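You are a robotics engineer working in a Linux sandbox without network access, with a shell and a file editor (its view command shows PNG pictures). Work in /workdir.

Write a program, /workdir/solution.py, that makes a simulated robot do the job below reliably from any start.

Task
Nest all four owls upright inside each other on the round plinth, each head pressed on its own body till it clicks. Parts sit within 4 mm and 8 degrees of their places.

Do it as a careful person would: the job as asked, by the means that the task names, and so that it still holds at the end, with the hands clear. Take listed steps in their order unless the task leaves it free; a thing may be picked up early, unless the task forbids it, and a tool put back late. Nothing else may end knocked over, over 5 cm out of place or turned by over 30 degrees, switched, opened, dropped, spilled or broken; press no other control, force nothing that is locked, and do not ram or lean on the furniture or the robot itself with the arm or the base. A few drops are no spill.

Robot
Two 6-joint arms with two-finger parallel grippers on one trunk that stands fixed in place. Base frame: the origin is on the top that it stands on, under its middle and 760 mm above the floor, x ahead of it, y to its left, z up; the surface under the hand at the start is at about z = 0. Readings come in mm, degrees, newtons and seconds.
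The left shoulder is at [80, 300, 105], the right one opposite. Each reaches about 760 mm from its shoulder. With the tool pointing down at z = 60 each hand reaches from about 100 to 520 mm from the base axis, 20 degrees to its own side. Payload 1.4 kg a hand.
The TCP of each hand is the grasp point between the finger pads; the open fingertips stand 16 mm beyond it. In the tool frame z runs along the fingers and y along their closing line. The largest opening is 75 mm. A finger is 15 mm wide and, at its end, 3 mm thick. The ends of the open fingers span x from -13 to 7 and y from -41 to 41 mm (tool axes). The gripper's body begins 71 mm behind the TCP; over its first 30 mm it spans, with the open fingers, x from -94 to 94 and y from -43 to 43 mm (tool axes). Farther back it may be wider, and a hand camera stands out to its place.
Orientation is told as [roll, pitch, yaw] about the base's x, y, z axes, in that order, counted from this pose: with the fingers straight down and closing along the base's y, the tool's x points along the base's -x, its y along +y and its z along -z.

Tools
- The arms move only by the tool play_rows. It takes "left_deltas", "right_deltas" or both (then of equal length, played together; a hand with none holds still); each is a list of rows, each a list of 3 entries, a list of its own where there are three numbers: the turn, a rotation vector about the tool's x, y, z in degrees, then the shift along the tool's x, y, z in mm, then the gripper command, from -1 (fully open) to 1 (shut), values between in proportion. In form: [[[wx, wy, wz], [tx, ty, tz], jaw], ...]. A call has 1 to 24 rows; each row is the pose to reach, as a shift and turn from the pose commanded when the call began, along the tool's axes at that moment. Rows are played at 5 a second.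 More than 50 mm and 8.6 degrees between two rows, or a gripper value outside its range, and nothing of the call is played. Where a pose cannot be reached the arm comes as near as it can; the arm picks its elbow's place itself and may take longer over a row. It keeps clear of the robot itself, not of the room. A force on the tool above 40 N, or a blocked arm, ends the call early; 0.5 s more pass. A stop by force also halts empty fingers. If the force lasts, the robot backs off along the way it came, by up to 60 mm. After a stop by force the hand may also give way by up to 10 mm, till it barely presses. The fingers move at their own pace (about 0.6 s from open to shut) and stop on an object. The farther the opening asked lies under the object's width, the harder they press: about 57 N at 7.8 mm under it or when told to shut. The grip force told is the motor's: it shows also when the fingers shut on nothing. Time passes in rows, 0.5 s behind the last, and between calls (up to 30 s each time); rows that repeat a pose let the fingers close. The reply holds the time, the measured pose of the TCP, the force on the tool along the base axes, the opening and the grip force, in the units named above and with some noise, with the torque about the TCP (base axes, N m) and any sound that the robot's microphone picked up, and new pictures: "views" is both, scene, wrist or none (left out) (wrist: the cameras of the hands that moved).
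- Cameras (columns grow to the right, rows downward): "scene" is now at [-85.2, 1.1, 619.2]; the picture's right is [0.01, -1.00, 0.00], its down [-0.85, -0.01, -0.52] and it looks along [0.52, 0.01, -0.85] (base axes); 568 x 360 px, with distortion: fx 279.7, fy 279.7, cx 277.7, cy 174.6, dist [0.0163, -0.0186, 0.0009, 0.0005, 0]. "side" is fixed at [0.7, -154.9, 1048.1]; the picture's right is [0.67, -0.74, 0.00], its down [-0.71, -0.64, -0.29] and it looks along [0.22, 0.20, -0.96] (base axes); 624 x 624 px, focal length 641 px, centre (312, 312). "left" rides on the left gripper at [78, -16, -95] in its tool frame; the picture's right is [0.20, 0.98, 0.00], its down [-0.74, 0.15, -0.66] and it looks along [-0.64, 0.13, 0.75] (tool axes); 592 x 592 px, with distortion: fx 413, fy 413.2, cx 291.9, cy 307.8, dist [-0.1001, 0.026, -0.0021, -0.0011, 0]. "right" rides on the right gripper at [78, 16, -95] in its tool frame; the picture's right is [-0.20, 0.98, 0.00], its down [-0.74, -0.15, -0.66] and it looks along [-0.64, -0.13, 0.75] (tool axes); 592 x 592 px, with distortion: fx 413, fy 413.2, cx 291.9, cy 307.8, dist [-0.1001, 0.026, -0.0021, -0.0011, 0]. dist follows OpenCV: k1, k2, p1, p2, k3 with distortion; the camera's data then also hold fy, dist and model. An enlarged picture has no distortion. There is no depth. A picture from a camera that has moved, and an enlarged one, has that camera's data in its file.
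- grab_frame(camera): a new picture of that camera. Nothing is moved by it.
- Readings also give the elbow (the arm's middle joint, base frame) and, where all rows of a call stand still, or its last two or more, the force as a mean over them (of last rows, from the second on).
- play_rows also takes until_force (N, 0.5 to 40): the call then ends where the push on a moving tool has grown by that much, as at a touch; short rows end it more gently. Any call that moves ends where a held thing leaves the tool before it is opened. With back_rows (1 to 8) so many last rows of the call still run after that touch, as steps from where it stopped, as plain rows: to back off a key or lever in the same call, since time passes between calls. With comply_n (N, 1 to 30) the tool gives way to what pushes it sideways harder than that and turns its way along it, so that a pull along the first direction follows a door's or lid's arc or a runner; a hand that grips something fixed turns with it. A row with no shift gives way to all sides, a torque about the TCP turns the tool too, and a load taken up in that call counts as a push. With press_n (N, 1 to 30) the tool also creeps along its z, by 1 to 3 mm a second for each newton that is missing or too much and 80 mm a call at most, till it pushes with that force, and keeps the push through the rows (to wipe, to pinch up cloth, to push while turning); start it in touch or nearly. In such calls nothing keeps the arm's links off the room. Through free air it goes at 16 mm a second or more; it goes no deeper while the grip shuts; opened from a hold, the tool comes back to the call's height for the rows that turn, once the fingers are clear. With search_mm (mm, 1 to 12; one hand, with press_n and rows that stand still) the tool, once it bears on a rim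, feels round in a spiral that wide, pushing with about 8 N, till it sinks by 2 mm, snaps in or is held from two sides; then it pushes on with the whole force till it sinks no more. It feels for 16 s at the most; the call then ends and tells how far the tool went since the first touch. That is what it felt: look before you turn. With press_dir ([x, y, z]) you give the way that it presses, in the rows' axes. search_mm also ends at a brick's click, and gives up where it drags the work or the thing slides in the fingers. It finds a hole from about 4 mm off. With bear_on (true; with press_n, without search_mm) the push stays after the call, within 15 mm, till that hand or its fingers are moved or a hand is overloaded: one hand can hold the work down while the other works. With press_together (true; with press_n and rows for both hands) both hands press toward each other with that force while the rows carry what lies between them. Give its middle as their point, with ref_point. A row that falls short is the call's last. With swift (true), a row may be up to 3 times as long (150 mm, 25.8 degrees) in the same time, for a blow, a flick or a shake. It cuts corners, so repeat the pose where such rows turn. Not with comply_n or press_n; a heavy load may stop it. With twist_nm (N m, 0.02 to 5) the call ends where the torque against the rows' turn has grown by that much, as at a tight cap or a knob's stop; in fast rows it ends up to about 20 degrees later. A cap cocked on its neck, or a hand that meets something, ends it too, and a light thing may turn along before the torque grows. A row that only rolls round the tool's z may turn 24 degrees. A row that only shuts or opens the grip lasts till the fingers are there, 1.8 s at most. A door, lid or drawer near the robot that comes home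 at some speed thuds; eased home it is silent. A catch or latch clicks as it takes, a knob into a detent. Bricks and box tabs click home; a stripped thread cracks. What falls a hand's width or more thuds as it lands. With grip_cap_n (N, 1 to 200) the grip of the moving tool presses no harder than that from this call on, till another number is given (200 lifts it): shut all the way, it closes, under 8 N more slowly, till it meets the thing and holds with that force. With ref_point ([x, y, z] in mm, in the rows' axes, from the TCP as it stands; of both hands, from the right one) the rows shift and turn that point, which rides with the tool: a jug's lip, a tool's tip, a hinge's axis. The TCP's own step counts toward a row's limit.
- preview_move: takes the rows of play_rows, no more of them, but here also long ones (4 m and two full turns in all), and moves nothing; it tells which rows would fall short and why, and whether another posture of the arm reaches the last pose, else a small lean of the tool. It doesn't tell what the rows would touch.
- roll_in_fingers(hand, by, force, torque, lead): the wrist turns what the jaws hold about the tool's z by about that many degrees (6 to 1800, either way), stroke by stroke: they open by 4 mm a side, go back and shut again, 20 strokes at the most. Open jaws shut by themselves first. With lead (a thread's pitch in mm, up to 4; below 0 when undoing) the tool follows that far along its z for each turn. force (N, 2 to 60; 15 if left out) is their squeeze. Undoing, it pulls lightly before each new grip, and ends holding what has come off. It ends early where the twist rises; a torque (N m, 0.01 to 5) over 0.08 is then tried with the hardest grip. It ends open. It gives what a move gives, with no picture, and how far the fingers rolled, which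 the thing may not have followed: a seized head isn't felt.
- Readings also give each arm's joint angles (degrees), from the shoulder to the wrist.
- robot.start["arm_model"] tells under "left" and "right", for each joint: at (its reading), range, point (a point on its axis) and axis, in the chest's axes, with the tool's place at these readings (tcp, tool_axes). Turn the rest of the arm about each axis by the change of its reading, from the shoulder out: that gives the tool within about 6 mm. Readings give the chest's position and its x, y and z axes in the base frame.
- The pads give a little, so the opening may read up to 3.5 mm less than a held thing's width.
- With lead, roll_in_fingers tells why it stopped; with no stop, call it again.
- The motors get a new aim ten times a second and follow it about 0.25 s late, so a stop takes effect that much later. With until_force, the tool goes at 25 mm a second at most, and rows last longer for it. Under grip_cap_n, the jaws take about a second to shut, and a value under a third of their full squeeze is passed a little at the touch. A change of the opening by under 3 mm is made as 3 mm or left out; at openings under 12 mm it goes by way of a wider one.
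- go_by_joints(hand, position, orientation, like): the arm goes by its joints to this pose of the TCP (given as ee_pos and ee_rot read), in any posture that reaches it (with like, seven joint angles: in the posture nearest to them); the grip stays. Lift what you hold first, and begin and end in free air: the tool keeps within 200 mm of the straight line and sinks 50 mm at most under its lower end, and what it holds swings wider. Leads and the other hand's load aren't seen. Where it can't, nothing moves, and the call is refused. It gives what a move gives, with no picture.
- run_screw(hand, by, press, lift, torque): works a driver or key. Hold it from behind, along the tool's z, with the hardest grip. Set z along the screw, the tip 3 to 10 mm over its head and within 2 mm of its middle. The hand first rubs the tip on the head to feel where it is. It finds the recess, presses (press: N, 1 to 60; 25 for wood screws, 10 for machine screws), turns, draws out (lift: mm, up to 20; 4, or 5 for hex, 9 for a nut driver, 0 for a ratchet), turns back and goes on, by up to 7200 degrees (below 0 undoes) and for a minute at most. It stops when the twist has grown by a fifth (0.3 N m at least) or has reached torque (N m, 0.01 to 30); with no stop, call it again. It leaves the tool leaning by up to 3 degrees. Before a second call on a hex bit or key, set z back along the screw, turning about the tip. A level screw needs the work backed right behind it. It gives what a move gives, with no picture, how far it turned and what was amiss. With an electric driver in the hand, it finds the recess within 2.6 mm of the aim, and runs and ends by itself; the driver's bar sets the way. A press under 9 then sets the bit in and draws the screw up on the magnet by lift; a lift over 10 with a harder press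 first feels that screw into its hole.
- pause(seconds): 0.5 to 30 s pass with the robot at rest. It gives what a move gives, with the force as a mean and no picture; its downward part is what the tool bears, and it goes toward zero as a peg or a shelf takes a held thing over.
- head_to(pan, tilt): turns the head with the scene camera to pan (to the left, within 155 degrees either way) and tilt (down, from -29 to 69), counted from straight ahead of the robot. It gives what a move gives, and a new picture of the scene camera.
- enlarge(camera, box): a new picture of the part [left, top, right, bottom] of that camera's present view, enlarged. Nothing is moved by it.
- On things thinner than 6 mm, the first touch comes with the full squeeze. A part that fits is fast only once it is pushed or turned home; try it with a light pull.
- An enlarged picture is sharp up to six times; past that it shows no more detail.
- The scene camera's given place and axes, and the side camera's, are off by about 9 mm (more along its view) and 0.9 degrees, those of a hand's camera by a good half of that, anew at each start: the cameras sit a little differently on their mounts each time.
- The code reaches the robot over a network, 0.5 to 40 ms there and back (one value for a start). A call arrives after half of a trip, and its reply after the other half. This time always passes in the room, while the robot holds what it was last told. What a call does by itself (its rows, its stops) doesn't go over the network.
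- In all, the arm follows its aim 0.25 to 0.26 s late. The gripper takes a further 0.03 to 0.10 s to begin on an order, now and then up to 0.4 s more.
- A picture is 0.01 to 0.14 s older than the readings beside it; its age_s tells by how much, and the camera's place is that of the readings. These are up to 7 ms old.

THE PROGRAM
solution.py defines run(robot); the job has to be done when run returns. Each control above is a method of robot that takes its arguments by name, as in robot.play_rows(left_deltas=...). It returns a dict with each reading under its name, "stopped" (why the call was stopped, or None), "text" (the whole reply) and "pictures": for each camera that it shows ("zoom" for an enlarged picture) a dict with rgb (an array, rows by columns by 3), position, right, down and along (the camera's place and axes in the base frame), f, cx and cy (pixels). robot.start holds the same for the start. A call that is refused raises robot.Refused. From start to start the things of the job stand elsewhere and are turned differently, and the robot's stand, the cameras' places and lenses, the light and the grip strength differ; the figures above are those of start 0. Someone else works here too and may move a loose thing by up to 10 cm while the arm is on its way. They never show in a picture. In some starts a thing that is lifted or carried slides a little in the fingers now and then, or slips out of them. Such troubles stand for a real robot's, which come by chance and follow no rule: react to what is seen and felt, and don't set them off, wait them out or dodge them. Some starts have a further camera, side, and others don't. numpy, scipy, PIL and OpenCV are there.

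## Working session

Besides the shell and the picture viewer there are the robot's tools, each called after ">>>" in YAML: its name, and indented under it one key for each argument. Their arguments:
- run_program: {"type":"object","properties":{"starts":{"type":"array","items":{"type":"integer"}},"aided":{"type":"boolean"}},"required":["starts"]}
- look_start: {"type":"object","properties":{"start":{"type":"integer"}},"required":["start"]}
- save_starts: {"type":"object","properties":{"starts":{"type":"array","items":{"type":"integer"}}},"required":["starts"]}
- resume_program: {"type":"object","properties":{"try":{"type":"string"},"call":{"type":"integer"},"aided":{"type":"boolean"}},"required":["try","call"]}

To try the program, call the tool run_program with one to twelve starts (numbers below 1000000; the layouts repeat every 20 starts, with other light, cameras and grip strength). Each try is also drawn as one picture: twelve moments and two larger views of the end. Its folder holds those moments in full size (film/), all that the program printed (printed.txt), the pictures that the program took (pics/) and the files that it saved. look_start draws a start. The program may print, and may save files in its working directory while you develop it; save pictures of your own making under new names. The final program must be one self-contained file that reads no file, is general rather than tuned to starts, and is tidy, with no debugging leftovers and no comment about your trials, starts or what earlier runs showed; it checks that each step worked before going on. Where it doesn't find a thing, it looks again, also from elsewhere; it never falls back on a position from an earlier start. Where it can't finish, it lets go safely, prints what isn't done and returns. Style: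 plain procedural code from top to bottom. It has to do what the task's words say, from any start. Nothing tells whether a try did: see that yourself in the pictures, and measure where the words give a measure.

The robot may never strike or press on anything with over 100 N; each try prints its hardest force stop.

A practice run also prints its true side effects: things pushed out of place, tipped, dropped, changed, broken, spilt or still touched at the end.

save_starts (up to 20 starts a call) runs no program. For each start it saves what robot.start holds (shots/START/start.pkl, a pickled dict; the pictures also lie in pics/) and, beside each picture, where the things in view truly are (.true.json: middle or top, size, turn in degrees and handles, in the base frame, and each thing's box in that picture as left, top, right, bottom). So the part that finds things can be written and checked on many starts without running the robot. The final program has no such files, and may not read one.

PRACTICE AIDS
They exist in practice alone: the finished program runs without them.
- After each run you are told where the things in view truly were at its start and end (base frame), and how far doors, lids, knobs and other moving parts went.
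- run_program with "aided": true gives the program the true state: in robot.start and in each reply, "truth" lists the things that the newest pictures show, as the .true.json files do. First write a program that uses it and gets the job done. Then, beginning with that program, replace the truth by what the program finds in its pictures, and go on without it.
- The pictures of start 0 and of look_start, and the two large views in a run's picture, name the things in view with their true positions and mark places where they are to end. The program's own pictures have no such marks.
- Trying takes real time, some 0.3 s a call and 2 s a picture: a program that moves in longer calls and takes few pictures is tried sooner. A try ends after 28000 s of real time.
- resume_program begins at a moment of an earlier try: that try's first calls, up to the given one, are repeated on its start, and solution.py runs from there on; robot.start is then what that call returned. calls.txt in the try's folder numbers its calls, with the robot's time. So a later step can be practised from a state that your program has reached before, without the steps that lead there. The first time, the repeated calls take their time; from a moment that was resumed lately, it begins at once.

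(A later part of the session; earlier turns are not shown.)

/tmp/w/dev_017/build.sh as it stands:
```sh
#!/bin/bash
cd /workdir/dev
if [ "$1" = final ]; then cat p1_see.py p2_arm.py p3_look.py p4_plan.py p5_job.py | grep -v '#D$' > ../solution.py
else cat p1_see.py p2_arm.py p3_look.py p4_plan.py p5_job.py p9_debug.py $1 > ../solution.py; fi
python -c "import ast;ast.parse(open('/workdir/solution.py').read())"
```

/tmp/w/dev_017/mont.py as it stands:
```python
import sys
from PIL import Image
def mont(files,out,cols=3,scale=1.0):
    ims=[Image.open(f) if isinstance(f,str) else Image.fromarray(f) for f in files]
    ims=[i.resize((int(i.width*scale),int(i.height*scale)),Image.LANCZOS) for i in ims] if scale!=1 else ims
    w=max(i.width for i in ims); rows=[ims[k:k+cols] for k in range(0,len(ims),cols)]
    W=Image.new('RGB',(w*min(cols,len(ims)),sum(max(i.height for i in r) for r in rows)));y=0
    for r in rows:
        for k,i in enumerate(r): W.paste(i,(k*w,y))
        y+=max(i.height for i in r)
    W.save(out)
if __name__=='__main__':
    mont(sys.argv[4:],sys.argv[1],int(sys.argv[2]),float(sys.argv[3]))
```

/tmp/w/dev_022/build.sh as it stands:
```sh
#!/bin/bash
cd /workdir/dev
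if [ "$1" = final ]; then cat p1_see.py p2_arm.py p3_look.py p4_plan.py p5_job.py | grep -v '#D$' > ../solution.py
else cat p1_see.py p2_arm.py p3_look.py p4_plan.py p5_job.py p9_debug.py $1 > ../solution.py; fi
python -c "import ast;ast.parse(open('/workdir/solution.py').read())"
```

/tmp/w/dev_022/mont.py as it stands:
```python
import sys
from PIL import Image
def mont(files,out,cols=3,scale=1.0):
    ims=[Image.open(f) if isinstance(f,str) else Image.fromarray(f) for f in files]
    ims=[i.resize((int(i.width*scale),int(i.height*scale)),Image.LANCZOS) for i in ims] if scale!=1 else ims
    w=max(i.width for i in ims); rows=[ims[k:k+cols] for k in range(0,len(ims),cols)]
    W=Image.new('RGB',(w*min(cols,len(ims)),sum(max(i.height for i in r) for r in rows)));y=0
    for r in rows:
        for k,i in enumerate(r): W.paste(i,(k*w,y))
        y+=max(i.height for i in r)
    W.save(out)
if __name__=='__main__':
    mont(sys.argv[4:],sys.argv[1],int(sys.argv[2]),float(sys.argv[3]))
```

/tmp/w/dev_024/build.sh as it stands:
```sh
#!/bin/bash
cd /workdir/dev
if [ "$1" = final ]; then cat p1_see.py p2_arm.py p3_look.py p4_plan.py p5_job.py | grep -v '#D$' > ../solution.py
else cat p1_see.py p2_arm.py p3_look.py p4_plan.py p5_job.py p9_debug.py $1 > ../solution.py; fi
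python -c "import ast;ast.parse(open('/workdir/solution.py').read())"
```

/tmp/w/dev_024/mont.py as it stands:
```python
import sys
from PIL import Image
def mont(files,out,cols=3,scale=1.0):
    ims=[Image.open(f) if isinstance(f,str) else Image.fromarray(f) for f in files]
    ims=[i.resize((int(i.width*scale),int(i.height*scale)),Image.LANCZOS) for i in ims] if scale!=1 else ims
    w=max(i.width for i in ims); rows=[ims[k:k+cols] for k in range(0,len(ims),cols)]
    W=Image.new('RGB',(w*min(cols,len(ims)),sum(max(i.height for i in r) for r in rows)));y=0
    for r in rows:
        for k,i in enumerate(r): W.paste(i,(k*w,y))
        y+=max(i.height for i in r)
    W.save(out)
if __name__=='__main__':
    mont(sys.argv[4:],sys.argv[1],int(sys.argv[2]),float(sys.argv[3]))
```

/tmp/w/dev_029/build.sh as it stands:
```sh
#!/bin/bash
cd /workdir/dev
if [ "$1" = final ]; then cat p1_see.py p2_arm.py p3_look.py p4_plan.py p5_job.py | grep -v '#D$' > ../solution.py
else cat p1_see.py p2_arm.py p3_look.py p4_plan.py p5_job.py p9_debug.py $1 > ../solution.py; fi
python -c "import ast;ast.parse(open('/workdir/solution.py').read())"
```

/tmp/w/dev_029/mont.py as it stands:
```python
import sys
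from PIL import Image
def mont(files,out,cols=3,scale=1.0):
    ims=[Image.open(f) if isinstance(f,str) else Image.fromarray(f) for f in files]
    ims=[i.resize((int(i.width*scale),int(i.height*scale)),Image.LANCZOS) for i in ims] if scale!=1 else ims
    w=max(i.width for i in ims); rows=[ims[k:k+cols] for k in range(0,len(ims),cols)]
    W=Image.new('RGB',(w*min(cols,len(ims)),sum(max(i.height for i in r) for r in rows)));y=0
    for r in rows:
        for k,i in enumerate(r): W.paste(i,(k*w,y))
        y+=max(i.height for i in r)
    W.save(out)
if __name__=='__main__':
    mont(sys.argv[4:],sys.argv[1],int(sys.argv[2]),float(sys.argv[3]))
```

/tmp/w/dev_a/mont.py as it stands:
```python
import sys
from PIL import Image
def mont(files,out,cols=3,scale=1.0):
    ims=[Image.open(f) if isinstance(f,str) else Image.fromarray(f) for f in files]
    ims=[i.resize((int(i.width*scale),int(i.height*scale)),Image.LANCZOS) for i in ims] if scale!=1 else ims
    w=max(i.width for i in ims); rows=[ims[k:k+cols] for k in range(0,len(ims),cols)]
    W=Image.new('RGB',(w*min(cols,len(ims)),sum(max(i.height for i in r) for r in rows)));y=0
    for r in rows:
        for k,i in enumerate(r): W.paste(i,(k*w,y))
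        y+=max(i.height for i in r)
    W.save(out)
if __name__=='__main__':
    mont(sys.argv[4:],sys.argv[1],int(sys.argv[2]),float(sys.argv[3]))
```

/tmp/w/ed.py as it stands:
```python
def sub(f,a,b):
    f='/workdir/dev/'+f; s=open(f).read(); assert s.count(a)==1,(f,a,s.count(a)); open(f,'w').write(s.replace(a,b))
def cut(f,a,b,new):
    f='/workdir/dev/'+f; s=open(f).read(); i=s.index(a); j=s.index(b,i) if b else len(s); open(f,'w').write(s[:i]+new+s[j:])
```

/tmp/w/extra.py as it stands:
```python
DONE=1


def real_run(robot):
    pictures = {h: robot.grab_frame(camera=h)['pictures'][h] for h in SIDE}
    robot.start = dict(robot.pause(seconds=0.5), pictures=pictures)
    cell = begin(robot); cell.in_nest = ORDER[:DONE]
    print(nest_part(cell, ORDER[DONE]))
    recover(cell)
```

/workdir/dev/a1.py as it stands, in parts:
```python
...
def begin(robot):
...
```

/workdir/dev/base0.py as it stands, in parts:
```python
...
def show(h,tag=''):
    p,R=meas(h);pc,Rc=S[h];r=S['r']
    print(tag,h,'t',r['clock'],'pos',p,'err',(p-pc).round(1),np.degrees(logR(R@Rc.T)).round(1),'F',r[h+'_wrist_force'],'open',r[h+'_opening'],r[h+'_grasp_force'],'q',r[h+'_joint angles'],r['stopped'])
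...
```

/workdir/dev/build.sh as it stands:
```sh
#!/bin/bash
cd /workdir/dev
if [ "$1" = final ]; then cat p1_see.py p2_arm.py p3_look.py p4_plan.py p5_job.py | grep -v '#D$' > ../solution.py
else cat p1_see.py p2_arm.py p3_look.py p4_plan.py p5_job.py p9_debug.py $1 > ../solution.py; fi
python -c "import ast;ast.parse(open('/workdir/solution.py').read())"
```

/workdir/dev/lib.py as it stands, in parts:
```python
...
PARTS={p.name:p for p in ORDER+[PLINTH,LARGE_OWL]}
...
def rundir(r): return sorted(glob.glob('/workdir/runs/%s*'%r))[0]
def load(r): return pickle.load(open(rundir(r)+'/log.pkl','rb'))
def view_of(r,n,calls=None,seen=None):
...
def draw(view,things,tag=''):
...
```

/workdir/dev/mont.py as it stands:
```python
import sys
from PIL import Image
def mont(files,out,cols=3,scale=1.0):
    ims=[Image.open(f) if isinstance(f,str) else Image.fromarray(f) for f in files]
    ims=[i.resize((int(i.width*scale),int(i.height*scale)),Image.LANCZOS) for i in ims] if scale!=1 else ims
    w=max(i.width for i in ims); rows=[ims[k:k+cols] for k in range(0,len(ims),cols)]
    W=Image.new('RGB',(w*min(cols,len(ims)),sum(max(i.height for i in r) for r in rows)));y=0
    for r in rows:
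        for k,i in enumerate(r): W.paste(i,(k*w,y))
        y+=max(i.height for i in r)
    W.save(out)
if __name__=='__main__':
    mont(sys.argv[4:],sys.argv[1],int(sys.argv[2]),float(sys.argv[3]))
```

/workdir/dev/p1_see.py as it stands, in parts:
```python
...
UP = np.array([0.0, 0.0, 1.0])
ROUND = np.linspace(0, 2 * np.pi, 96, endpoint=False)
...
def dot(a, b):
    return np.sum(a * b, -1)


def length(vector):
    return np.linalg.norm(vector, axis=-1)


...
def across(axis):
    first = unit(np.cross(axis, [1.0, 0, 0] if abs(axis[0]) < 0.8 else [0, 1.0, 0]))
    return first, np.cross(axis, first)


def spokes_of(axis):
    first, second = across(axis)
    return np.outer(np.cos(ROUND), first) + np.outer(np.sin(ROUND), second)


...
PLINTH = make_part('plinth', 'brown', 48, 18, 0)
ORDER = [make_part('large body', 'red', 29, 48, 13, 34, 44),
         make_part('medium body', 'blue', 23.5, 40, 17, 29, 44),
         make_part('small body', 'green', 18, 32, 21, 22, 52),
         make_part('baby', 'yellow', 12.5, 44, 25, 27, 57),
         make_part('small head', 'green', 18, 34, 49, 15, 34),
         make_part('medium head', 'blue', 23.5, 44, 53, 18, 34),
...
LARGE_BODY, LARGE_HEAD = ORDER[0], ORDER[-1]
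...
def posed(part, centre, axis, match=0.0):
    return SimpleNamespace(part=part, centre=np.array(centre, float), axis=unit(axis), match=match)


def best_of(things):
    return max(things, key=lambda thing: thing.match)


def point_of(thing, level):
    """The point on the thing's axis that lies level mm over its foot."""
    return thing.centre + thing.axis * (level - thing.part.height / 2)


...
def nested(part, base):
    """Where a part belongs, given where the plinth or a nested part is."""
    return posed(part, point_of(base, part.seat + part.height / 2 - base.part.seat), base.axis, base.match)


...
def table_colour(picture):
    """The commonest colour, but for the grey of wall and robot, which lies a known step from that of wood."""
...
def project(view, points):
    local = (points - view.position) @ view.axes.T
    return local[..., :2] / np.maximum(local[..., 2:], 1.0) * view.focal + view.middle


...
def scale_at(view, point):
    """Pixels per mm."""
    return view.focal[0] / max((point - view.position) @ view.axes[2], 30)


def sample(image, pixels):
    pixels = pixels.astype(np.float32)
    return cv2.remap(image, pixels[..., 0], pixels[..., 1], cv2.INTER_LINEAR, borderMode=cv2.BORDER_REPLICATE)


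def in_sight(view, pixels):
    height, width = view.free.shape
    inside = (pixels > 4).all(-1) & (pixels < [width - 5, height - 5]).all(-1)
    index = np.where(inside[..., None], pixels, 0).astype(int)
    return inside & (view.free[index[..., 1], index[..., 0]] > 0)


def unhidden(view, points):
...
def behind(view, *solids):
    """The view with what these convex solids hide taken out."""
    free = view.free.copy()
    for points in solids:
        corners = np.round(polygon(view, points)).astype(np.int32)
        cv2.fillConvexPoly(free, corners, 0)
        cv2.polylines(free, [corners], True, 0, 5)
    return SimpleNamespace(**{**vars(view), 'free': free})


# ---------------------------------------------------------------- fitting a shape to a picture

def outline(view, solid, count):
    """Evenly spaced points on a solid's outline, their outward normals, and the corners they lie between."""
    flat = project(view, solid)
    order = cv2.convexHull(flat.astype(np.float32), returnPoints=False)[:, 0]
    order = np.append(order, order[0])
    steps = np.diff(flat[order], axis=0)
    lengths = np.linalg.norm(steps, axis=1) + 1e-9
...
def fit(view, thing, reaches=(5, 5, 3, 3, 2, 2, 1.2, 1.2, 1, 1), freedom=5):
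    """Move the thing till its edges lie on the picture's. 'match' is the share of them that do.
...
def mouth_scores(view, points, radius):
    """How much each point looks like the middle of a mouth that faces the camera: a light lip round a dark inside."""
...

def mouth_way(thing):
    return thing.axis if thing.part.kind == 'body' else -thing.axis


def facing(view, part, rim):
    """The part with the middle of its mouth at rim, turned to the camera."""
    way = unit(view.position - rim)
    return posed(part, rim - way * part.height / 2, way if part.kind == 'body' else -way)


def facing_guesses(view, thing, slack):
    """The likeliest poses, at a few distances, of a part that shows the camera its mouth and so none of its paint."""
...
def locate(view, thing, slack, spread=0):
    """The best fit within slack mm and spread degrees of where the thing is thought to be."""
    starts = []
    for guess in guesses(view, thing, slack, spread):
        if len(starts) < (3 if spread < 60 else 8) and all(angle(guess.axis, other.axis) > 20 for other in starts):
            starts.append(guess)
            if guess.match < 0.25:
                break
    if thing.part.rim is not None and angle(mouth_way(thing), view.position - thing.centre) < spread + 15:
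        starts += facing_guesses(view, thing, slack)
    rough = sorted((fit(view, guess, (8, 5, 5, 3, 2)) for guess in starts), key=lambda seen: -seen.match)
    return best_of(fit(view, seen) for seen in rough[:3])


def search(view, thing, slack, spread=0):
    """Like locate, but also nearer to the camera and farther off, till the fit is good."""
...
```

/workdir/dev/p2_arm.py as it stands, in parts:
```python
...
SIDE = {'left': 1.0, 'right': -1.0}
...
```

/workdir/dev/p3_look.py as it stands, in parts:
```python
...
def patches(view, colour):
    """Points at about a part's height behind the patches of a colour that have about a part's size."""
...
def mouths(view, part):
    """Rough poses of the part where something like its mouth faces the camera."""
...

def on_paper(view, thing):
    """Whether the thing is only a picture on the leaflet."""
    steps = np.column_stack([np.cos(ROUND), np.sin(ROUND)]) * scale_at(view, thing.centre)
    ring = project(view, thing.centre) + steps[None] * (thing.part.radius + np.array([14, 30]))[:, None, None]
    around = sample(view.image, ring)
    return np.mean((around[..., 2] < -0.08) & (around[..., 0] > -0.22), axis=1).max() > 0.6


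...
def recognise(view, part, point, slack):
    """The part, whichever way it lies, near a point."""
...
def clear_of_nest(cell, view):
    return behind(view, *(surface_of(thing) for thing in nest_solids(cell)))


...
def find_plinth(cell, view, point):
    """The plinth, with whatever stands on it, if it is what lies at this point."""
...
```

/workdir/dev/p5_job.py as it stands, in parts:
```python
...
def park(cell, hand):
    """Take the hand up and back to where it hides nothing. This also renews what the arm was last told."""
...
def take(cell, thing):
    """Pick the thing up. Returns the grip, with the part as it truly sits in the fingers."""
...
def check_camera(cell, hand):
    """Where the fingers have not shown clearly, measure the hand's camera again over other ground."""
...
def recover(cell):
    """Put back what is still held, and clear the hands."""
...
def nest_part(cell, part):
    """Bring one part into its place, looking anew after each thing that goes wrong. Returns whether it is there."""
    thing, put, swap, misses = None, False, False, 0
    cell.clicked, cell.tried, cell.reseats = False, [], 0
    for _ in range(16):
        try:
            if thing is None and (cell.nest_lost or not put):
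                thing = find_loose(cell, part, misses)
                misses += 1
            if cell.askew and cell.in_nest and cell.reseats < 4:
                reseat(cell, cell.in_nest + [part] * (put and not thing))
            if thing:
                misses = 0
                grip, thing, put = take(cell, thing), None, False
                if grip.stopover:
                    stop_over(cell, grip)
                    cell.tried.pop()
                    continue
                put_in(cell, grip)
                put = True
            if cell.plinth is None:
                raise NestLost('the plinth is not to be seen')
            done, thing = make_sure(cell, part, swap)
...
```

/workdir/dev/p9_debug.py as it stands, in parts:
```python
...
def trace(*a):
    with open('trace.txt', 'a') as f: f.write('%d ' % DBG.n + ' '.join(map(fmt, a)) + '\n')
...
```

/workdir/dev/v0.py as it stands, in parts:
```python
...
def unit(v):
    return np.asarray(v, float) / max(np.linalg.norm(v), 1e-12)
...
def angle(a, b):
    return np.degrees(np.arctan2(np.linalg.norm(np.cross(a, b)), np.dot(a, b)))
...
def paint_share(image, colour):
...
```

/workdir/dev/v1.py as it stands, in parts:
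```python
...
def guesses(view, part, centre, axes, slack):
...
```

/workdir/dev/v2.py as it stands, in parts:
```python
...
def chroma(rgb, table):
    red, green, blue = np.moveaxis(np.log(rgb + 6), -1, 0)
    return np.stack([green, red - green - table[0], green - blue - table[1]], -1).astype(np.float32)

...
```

View /tmp/w/m.png

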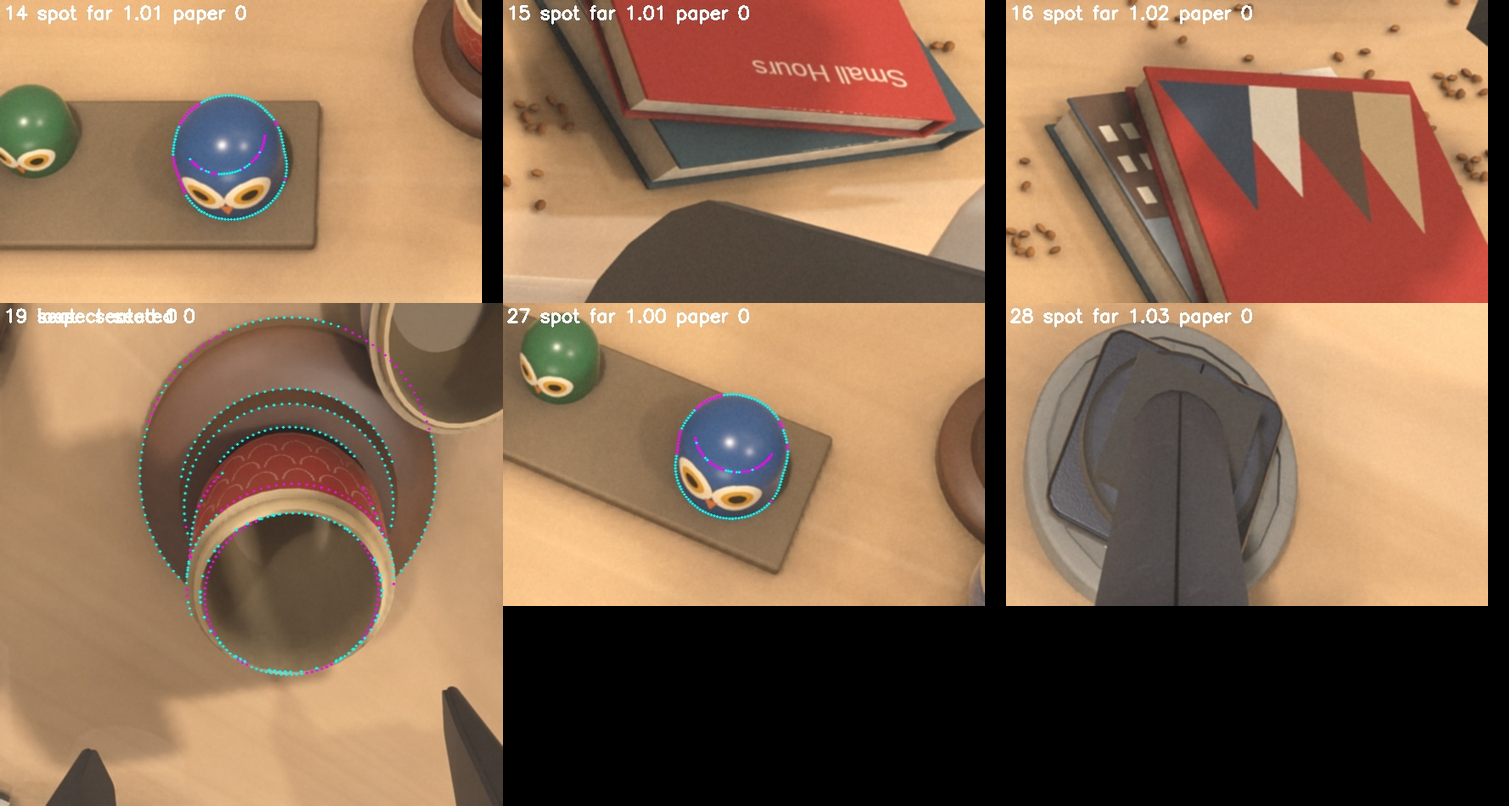

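```bash
cd /workdir; cat > /tmp/w/a43.py <<'EOF'
import sys; sys.path.insert(0,'/workdir/dev')
from lib import *
from mont import mont
r='043'; calls,seen=load(r)
files=sorted(glob.glob(rundir(r)+'/pics/*.png')); print(len(files),[f.split('/')[-1] for f in files[:22]])
print([(n,c[0]) for n,c in enumerate(calls[:45]) if not isinstance(c[2],str) and c[2]['pictures']])
print(sum(1 for c in calls if not isinstance(c[2],str) and c[2]['pictures']))
EOF
python /tmp/w/a43.py
```

```text
93 ['108_left.png', '109_right.png', '118_scene.png', '119_zoom.png', '120_zoom.png', '121_zoom.png', '122_zoom.png', '123_zoom.png', '125_zoom.png', '129_zoom.png', '134_scene.png', '135_zoom.png', '136_zoom.png', '137_zoom.png', '138_zoom.png', '139_zoom.png', '141_zoom.png', '142_zoom.png', '143_zoom.png', '144_zoom.png', '145_scene.png', '146_zoom.png']
[(1, 'grab_frame'), (2, 'grab_frame'), (10, 'head_to'), (11, 'enlarge'), (12, 'enlarge'), (13, 'enlarge'), (14, 'enlarge'), (15, 'enlarge'), (16, 'enlarge'), (19, 'enlarge'), (23, 'head_to'), (24, 'enlarge'), (25, 'enlarge'), (26, 'enlarge'), (27, 'enlarge'), (28, 'enlarge'), (29, 'enlarge'), (30, 'enlarge'), (31, 'enlarge'), (32, 'enlarge'), (33, 'head_to'), (34, 'enlarge'), (35, 'enlarge'), (36, 'enlarge'), (37, 'enlarge'), (42, 'enlarge'), (43, 'grab_frame')]
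93
```

```bash
cd /workdir; R=runs/043_start1343; ls $R/pics/*.png | sed -n 23,28p; python dev/mont.py /tmp/w/m.png 3 0.9 $R/pics/120_zoom.png $R/v037.jpg $R/v051.jpg $R/v042.jpg $R/v043.jpg $R/v079.jpg
```

```text
runs/043_start1343/pics/147_zoom.png
runs/043_start1343/pics/148_zoom.png
runs/043_start1343/pics/149_zoom.png
runs/043_start1343/pics/155_zoom.png
runs/043_start1343/pics/156_right.png
runs/043_start1343/pics/161_scene.png
```

View /tmp/w/m.png

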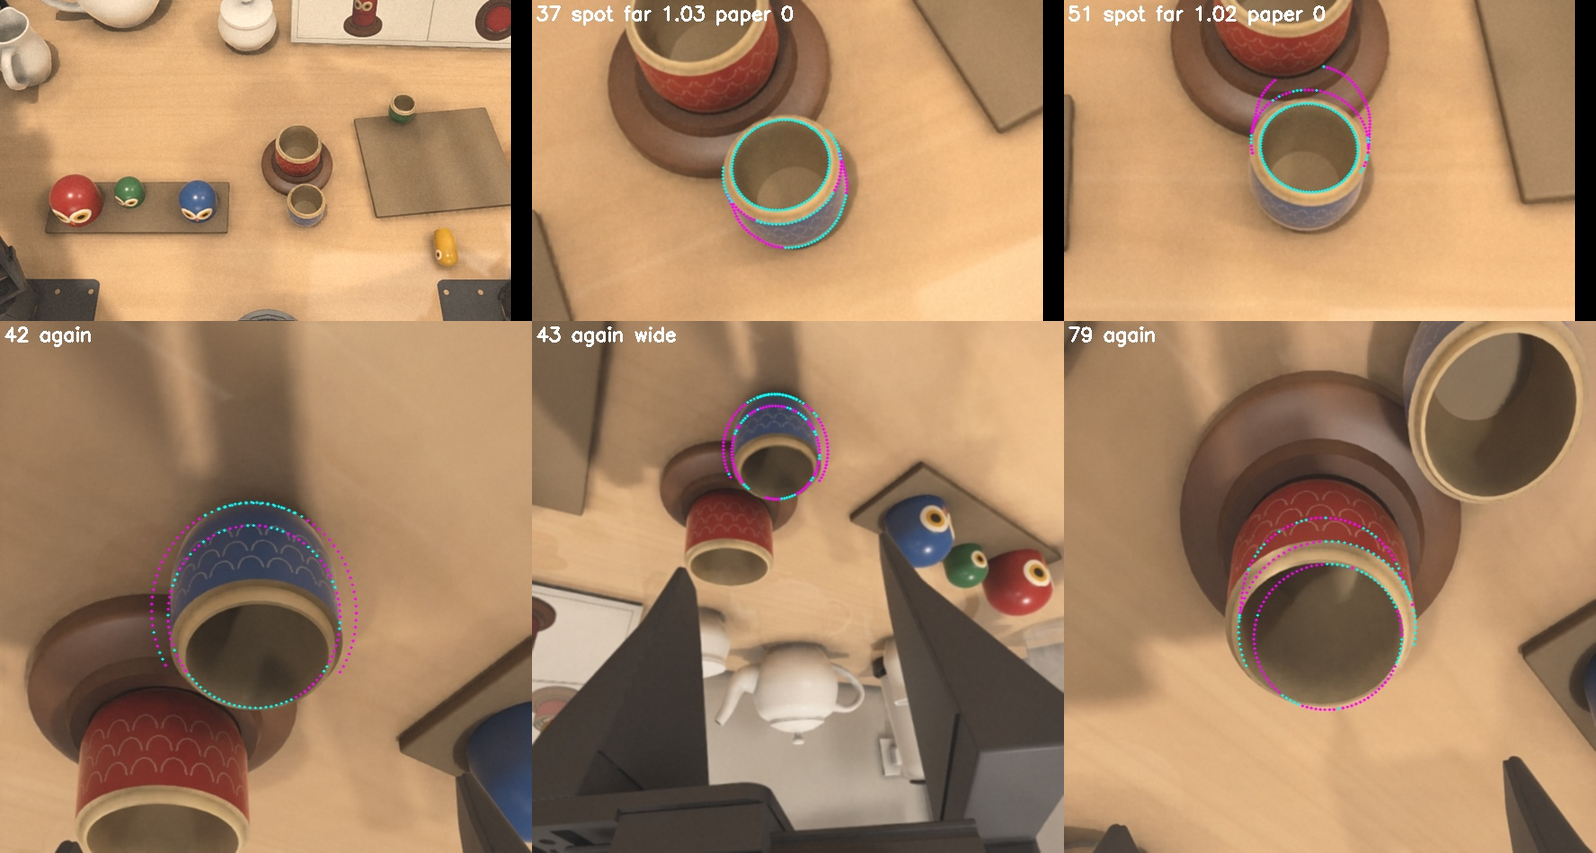

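```bash
cd /workdir; cat > /tmp/w/a43.py <<'EOF'
import sys; sys.path.insert(0,'/workdir/dev')
from lib import *
from mont import mont
r='043'; calls,seen=load(r)
M=PARTS['medium body']
v,_=view_of(r,42,calls,seen); w,_=view_of(r,43,calls,seen)
print('table used',v.table,'table here',table_colour({'rgb':w.rgb}))
prior=posed(M,[173,-42,24],UP)
ims=[]
for tab in (v.table,table_colour({'rgb':w.rgb})):
    v.table=tab; v.image=chroma(v.rgb,tab)
    for d in (0,12,-12):
        g=posed(M,prior.centre+d*unit(prior.centre-v.position),UP)
        print(d,[(x.centre.round(),round(angle(x.axis,UP)),round(x.match,2)) for x in guesses(v,g,35,30)[:3]])
    s=search(v,prior,35,30); print('search',s.centre,s.axis,s.match)
    s2=fit(v,fit(v,prior,(8,5,5,3,2))); print('prior',s2.centre,s2.axis,s2.match)
    ims+=[np.uint8(np.dstack([paint_share(v.image,'blue')]*3)*255),draw(v,[s]),draw(v,[s2])]
mont(ims,'/tmp/w/m.png',3,0.6)
EOF
python /tmp/w/a43.py
```

```text
table used [5.16 0.08 0.1 ] table here [5.1  0.21 0.28]
0 [(array([180., -43.,  35.]), 18, 0.19), (array([183., -42.,  41.]), 35, 0.16), (array([176., -40.,  31.]), 16, 0.16)]
12 [(array([186., -38.,  25.]), 18, 0.2), (array([183., -36.,  23.]), 16, 0.17), (array([189., -37.,  31.]), 34, 0.17)]
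-12 [(array([173., -48.,  43.]), 18, 0.17), (array([176., -46.,  50.]), 35, 0.16), (array([169., -45.,  41.]), 17, 0.15)]
search [164.91 -52.75  41.67] [-0.48 -0.35  0.8 ] 0.4318027774068612
prior [179.14 -42.23  21.82] [ 0.01 -0.03  1.  ] 0.8395600486028425
0 [(array([177., -45.,  27.]), 1, 0.61), (array([178., -44.,  29.]), 15, 0.56), (array([176., -43.,  29.]), 16, 0.53)]
12 [(array([183., -41.,  18.]), 1, 0.67), (array([184., -40.,  19.]), 15, 0.57), (array([183., -39.,  19.]), 16, 0.56)]
-12 [(array([171., -49.,  38.]), 2, 0.54), (array([172., -49.,  40.]), 16, 0.54), (array([170., -48.,  39.]), 16, 0.5)]
search [179.15 -42.22  21.81] [ 0.01 -0.03  1.  ] 0.8793127866179421
prior [179.15 -42.22  21.81] [ 0.01 -0.03  1.  ] 0.8845175364847617
```

View /tmp/w/m.png

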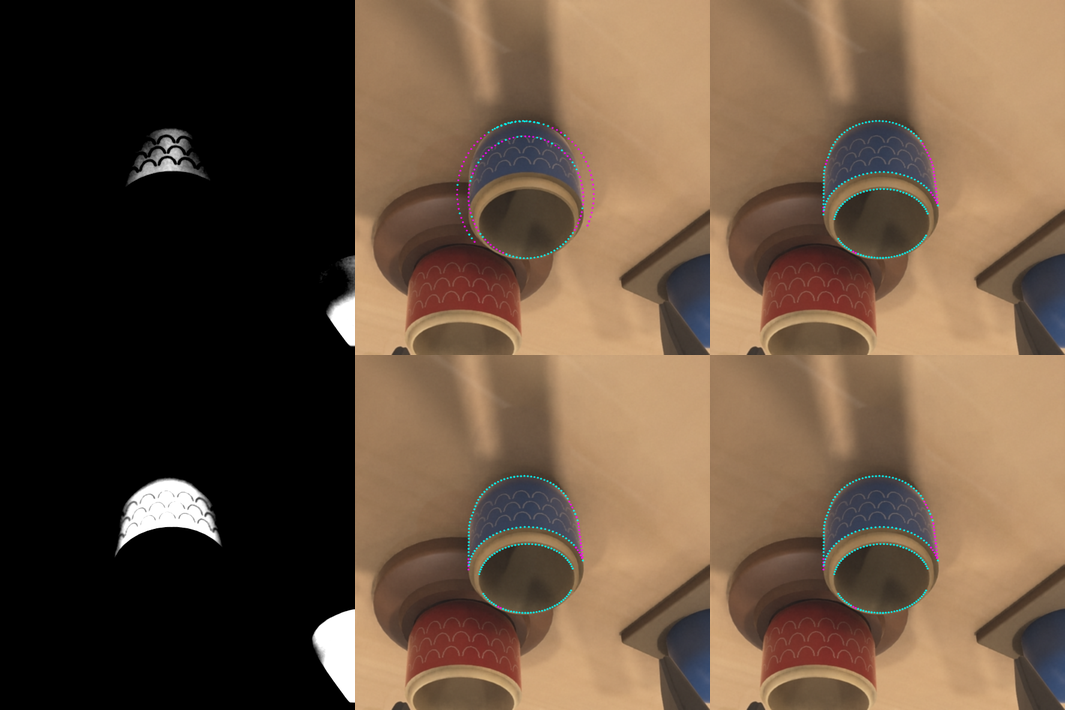

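```bash
cd /workdir; ls -la /tmp/w/*.pkl | awk '{print $5,$9}'; grep -n "facing\b\|facing(\|facing_guesses\|mouth_scores\|mouths(\|locate(" dev/p[1-5]*.py; ls runs/035_start200 | head -5; ls -d runs/*/pics | wc -l; find runs -path '*pics*' -name '*.png' | wc -l; cat /tmp/w/t_mouth.py | head -30
```

```text
62383 /tmp/w/bset.pkl
67710 /tmp/w/h_base_0.pkl
74027 /tmp/w/h_base_1.pkl
67710 /tmp/w/h_both_0.pkl
74027 /tmp/w/h_both_1.pkl
67710 /tmp/w/h_dark_0.pkl
74027 /tmp/w/h_dark_1.pkl
67710 /tmp/w/h_floor_0.pkl
74027 /tmp/w/h_floor_1.pkl
67710 /tmp/w/h_rel_0.pkl
74027 /tmp/w/h_rel_1.pkl
89565 /tmp/w/j.pkl
15063 /tmp/w/sa.pkl
15063 /tmp/w/sb.pkl
10519 /tmp/w/spot_new.pkl
10519 /tmp/w/spot_old.pkl
dev/p1_see.py:307:        facing = np.sum(sight * spokes, 1)
dev/p1_see.py:308:        shows = (facing > least) & (facing < most) & (sight @ thing.axis * np.sign(upward) > abs(upward))
dev/p1_see.py:420:def mouth_scores(view, points, radius):
dev/p1_see.py:436:def facing(view, part, rim):
dev/p1_see.py:442:def facing_guesses(view, thing, slack):
dev/p1_see.py:447:    return [facing(view, thing.part, rims.reshape(-1, 3)[np.argmax(mouth_scores(view, rims, thing.part.radius))])
dev/p1_see.py:451:def locate(view, thing, slack, spread=0):
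dev/p1_see.py:460:        starts += facing_guesses(view, thing, slack)
dev/p1_see.py:471:            best = best_of([best, locate(view, guess, slack, spread)])
dev/p3_look.py:75:def mouths(view, part):
dev/p3_look.py:78:    scores, found = mouth_scores(view, rims, part.radius), []
dev/p3_look.py:82:        found.append(fit(view, facing(view, part, rim)))
dev/p3_look.py:111:    seen = locate(view, posed(part, point, UP), slack, 0 if part is PLINTH else 30)
dev/p3_look.py:115:        seen = max(seen, locate(view, posed(part, point, UP), slack, 180), locate(view, posed(part, point, -UP), slack),
dev/p3_look.py:200:            rough = best_of(locate(view, posed(part, point, UP), 22) for part in loose if part.colour == colour)
dev/p3_look.py:203:        things = (on_table(view, rough) for rough in mouths(view, part))
dev/p5_job.py:93:        seen = best_of([seen, locate(view, thing, 15, 30)])
dev/p5_job.py:250:    return max(found + ([locate(view, carried, 10, 30)] if best_of(found).match < 0.6 else []), key=credit)
dev/p5_job.py:414:            leaning = locate(view, nested(part, base), 20, 30)
dev/p5_job.py:419:        seen = best_of([seen, locate(view, nested(part, base), 35, 90)])
calls.txt
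film.png
printed.txt
solution.py
2
195
import sys; sys.path.insert(0,'/workdir/dev')
from lib import *
import time
def mouths(view, part):
    points = np.stack(np.meshgrid(np.arange(0, 540, 3.0), np.arange(-570, 571, 3.0), [part.height]), -1)[:, :, 0]
    scores = mouth_scores(view, points, part.radius)
    found=[]
    for _ in range(4):
        k=np.unravel_index(np.argmax(scores),scores.shape); found.append((scores[k],points[k]))
        scores=np.where(length(points-points[k])<25,0,scores)
    return found
for r in sys.argv[1:]:
    calls,seen=load(r)
    truth={t['name']:t['centre'] for t in calls[0][2]['truth'] if 'body' in t['name'] and 'board' not in t['name']}
    print(r,truth)
    n0=[n for n,c in enumerate(calls) if c[0]=='head_to'][0]
    for n in (n0+1,n0+2):
        v,_=view_of(r,n,calls,seen)
        for p in ORDER[:3]:
            t=time.time(); f=mouths(v,p)
            print(n,p.name,'%.2fs'%(time.time()-t),' | '.join('%.2f %s'%(s,q[:2].round()) for s,q in f))
```

```bash
cd /workdir; python - <<'EOF'
exec(open('/tmp/w/ed.py').read())
f='p1_see.py'
cut(f,'def mouth_scores(','def mouth_way(','''def mouth_scores(view, points, ways, radius):
    """How much each point looks like the middle of a mouth that opens its way: a light lip round a dark inside."""
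    first, light = unit(np.cross(ways, view.axes[1])), np.ascontiguousarray(view.image[..., 0])
    rises = []
    for at in ROUND[::8]:
        spoke = first * np.cos(at) + np.cross(ways, first) * np.sin(at)
        inside, *lip = (sample(light, project(view, points + (radius - inward) * spoke)) for inward in (8, 4, 2, 0))
        rises.append(np.max(lip, 0) - inside)
    return np.sort(rises, 0)[:4].mean(0) * in_sight(view, project(view, points))


''')
cut(f,'def facing(view','def locate(','''def with_mouth(part, rim, way):
    """The part with the middle of its mouth at rim, opening this way."""
    return posed(part, rim - way * part.height / 2, way if part.kind == 'body' else -way)


def mouth_guesses(view, thing, slack, way):
    """The likeliest poses, at a few distances, of a part whose mouth opens this way. None of its paint need show."""
    part, sight, steps = thing.part, thing.centre - view.position, np.arange(-slack, slack + 1, 1.5)
    grid = np.stack(np.meshgrid(steps, steps), -1) @ across(unit(sight)) + way * part.height / 2
    layers = [thing.centre + share * sight + grid for share in (-0.06, -0.03, 0, 0.03)]
    return [with_mouth(part, rims.reshape(-1, 3)[np.argmax(mouth_scores(view, rims, way, part.radius))], way)
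            for rims in layers]


''')
sub(f,'''    if thing.part.rim is not None and angle(mouth_way(thing), view.position - thing.centre) < spread + 15:
        starts += facing_guesses(view, thing, slack)
''','''    toward = unit(view.position - thing.centre)
    for way, most in ((toward, spread + 15), (mouth_way(thing), 50)):
        if thing.part.rim is not None and angle(mouth_way(thing), toward) < most:
            starts += mouth_guesses(view, thing, slack, way)
''')
sub(f,'''    return SimpleNamespace(**{**vars(view), 'free': free})
''','''    return SimpleNamespace(**{**vars(view), 'free': free})


def without_lips(view, bodies):
    """The view with the lips of these bodies taken out: each looks like that of a smaller part that is nearer."""
    free = view.free.copy()
    for body in bodies:
        lip = project(view, point_of(body, body.part.height - 1) + (body.part.radius - 3) * spokes_of(body.axis))
        cv2.polylines(free, [np.int32(lip + 0.5)], True, 0, int(6 * scale_at(view, body.centre)))
    return SimpleNamespace(**{**vars(view), 'free': free})
''')
f='p3_look.py'
cut(f,'def mouths(view','def on_paper(','''def mouths(view, part):
    """Rough poses of the part where something like its mouth opens upward or toward the camera."""
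    rims = np.stack(np.meshgrid(np.arange(0, 540, 3.0), np.arange(-570, 571, 3.0), [part.height]), -1)[:, :, 0]
    scores = np.max([mouth_scores(view, rims, ways, part.radius) for ways in (UP, unit(view.position - rims))], axis=0)
    found = []
    while scores.max() > 0.25 and len(found) < 4:
        rim = rims.reshape(-1, 3)[np.argmax(scores)]
        scores[length(rims - rim) < 25] = 0
        found.append(best_of(fit(view, with_mouth(part, rim, way)) for way in (UP, unit(view.position - rim))))
    return [thing for thing in found if thing.match > 0.5]


''')
f='p5_job.py'
sub(f,'''        seen = best_of([seen, locate(view, nested(part, base), 35, 90)])''','''        seen = best_of([seen, locate(without_lips(view, view.bodies), nested(part, base), 35, 90)])''')
sub(f,'''                misses += 1
''','''                misses = 0 if thing else misses + 1
''')
sub(f,'''                misses = 0
                grip, thing, put = take(cell, thing), None, False
''','''                misses = min(misses, 1)
                grip, thing, put, misses = take(cell, thing), None, False, 0
''')
EOF
cat > /tmp/w/a43.py <<'EOF'
import sys; sys.path.insert(0,'/workdir/dev')
from lib import *
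from mont import mont
r='043'; calls,seen=load(r)
M=PARTS['medium body']; ims=[]
cell=SimpleNamespace(in_nest=ORDER[:1],plinth=posed(PLINTH,[249,-35,9],UP),play={})
for n in (12,25,35,49):
    v,_=view_of(r,n,calls,seen)
    if n in (12,49): cell.plinth=best_of(filter(None,[find_plinth(cell,v,p) for p in patches(v,'brown')[:4]]))
    print(n,[(t.centre.round(),round(angle(t.axis,UP)),round(t.match,2)) for t in mouths(clear_of_nest(cell,v),M)])
for n in (37,51):
    v,th=view_of(r,n,calls,seen); s=recognise(v,M,np.array([178,-43,25.]),25); print(n,s.centre,s.axis,s.match); ims.append(draw(v,[s]))
for n in (19,58,94,148,211):
    v,th=view_of(r,n,calls,seen); base=[t for t in th if t.part is LARGE_BODY][0]; v.bodies=[base]
    a=locate(v,nested(M,base),35,90); w=without_lips(v,v.bodies); b=locate(w,nested(M,base),35,90)
    print(n,'ghost %.2f masked %.2f'%(a.match,b.match))
    if n==58: im=draw(w,[b]); im[w.free==0]//=2; ims.append(im)
mont(ims,'/tmp/w/m.png',3,0.8)
EOF
python /tmp/w/a43.py
```

```text
12 [(array([189., -61.,  -3.]), 3, np.float64(0.76))]
25 [(array([198., -62.,  -9.]), 2, np.float64(0.76))]
35 [(array([188., -59., -11.]), 0, np.float64(0.76))]
49 [(array([190., -61.,  -5.]), 3, np.float64(0.72))]
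37 [179.48 -42.67   9.2 ] [0.02 0.01 1.  ] 0.781890068408797
51 [184.2  -43.75  11.09] [0.01 0.02 1.  ] 0.7819883994973065
19 ghost 0.53 masked 0.61
58 ghost 0.52 masked 0.50
94 ghost 0.50 masked 0.51
148 ghost 0.52 masked 0.59
211 ghost 0.54 masked 0.54
```

View /tmp/w/m.png

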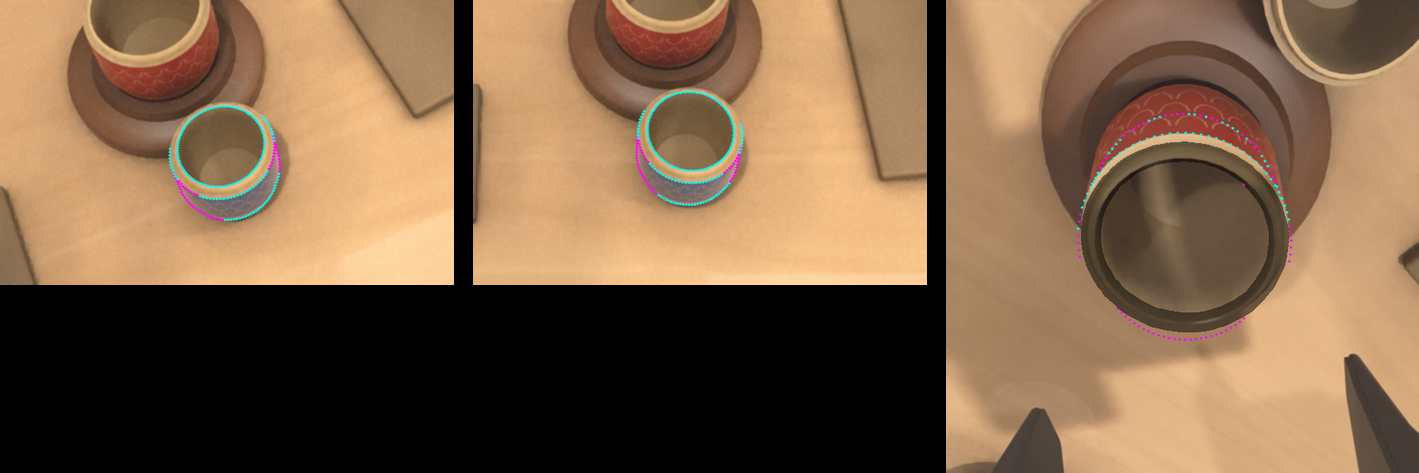

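```bash
cd /workdir; python - <<'EOF'
exec(open('/tmp/w/ed.py').read())
f='p1_see.py'
cut(f,'def without_lips(','# ---------------------------------------------------------------- fitting','''def paint_on(view, thing, colour):
    """How much of a colour shows where the thing's wall should."""
    part, spokes = thing.part, spokes_of(thing.axis)
    wall = np.array([point_of(thing, share * part.height) + part.radius * spokes for share in (0.3, 0.45, 0.6, 0.75)])
    shows = (dot(view.position - wall, spokes) > 0) & [unhidden(view, ring) for ring in wall]
    return np.mean(paint_share(sample(view.image, project(view, wall)), colour) * shows)


''')
f='p5_job.py'
sub(f,'''        seen = best_of([seen, locate(without_lips(view, view.bodies), nested(part, base), 35, 90)])
''','''        loose = locate(view, nested(part, base), 35, 90)      # in shape, the large body passes for a nearer small one
        if paint_on(view, loose, part.colour) >= paint_on(view, loose, base.part.colour):
            seen = best_of([seen, loose])
''')
EOF
python - <<'EOF'
import sys; sys.path.insert(0,'/workdir/dev')
from lib import *
r='043'; calls,seen=load(r)
for n in (19,58,94,148,211):
    v,th=view_of(r,n,calls,seen); base=[t for t in th if t.part is LARGE_BODY][0]; v.bodies=[base]
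    for M in ORDER[1:6]:
        a=locate(v,nested(M,base),35,90)
        print(n,M.name,'ghost %.2f own %.3f red %.3f'%(a.match,paint_on(v,a,M.colour),paint_on(v,a,'red')),end=' | ')
    print()
EOF
```

```text
19 medium body ghost 0.53 own 0.000 red 0.134 | 19 small body ghost 0.00 own 0.000 red 0.000 | 19 baby ghost 0.02 own 0.003 red 0.000 | 19 small head ghost 0.00 own 0.000 red 0.000 | 19 medium head ghost 0.00 own 0.000 red 0.000 | 
58 medium body ghost 0.52 own 0.000 red 0.348 | 58 small body ghost 0.00 own 0.000 red 0.000 | 58 baby ghost 0.05 own 0.000 red 0.000 | 58 small head ghost 0.00 own 0.000 red 0.000 | 58 medium head ghost 0.00 own 0.000 red 0.000 | 
94 medium body ghost 0.50 own 0.000 red 0.273 | 94 small body ghost 0.10 own 0.000 red 0.000 | 94 baby ghost 0.04 own 0.001 red 0.000 | 94 small head ghost 0.00 own 0.000 red 0.000 | 94 medium head ghost 0.00 own 0.000 red 0.000 | 
148 medium body ghost 0.52 own 0.000 red 0.277 | 148 small body ghost 0.28 own 0.000 red 0.000 | 148 baby ghost 0.10 own 0.012 red 0.000 | 148 small head ghost 0.00 own 0.000 red 0.000 | 148 medium head ghost 0.00 own 0.000 red 0.000 | 
211 medium body ghost 0.54 own 0.000 red 0.346 | 211 small body ghost 0.00 own 0.000 red 0.000 | 211 baby ghost 0.07 own 0.002 red 0.000 | 211 small head ghost 0.00 own 0.000 red 0.000 | 211 medium head ghost 0.00 own 0.000 red 0.000 | 
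```

View /workdir/runs/041_start1385/film.png

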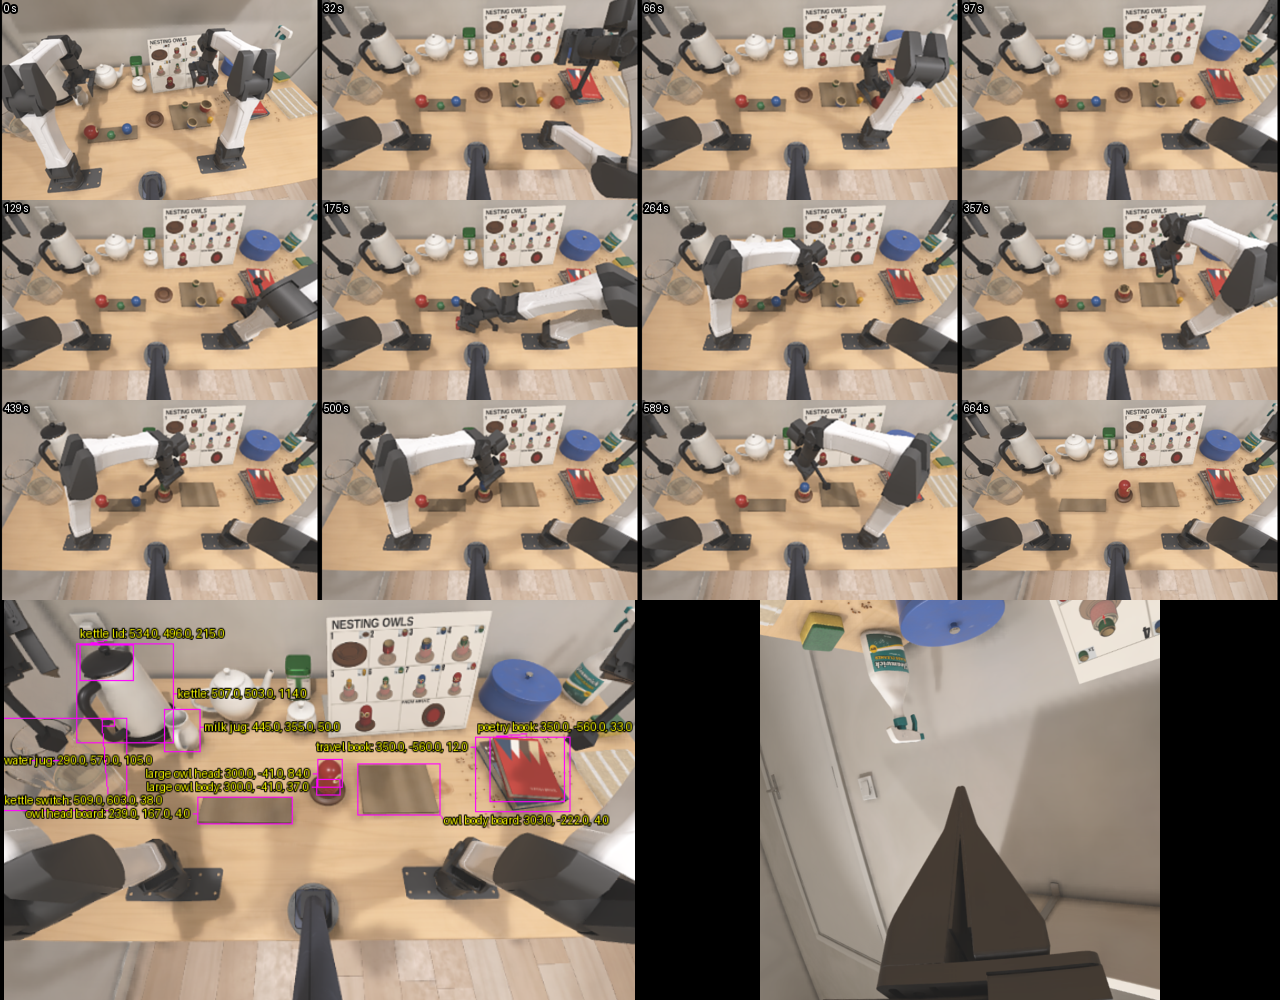

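```bash
cd /workdir; cat > /tmp/w/x_res.py <<'EOF'


def real_run(robot):
    pictures = {h: robot.grab_frame(camera=h)['pictures'][h] for h in SIDE}
    robot.start = dict(robot.pause(seconds=0.5), pictures=pictures)
    cell = begin(robot); cell.in_nest = ORDER[:DONE]
    for hand in SIDE: park(cell, hand)
    for hand in SIDE:
        cell.cameras[hand].match = 0
        check_camera(cell, hand)
    for part in ORDER[DONE:UPTO]:
        trace('=====', part.name)
        if not nest_part(cell, part): break
        cell.in_nest.append(part)
    recover(cell)
    print([p.name for p in cell.in_nest])
EOF
(echo "DONE=0;UPTO=1"; cat /tmp/w/x_res.py) > /tmp/w/extra.py; dev/build.sh /tmp/w/extra.py; sed -n 42,112p runs/041_start1385/calls.txt | awk '{printf "%s:%s ", $1, $4}'
```

```text
42:go_by_joints 43:head_to 44:enlarge 45:enlarge 46:enlarge 47:enlarge 48:enlarge 49:enlarge 50:enlarge 51:preview_move 52:preview_move 53:preview_move 54:preview_move 55:preview_move 56:play_rows 57:enlarge 58:preview_move 59:preview_move 60:play_rows 61:enlarge 62:play_rows 63:play_rows 64:enlarge 65:play_rows 66:play_rows 67:play_rows 68:play_rows 69:play_rows 70:play_rows 71:play_rows 72:play_rows 73:play_rows 74:play_rows 75:play_rows 76:play_rows 77:play_rows 78:preview_move 79:play_rows 80:preview_move 81:play_rows 82:preview_move 83:play_rows 84:go_by_joints 85:head_to 86:enlarge 87:enlarge 88:enlarge 89:enlarge 90:enlarge 91:enlarge 92:preview_move 93:preview_move 94:preview_move 95:preview_move 96:preview_move 97:play_rows 98:enlarge 99:preview_move 100:preview_move 101:play_rows 102:enlarge 103:play_rows 104:play_rows 105:preview_move 106:play_rows 107:preview_move 108:play_rows 109:preview_move 110:play_rows 111:go_by_joints 112:head_to 
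```

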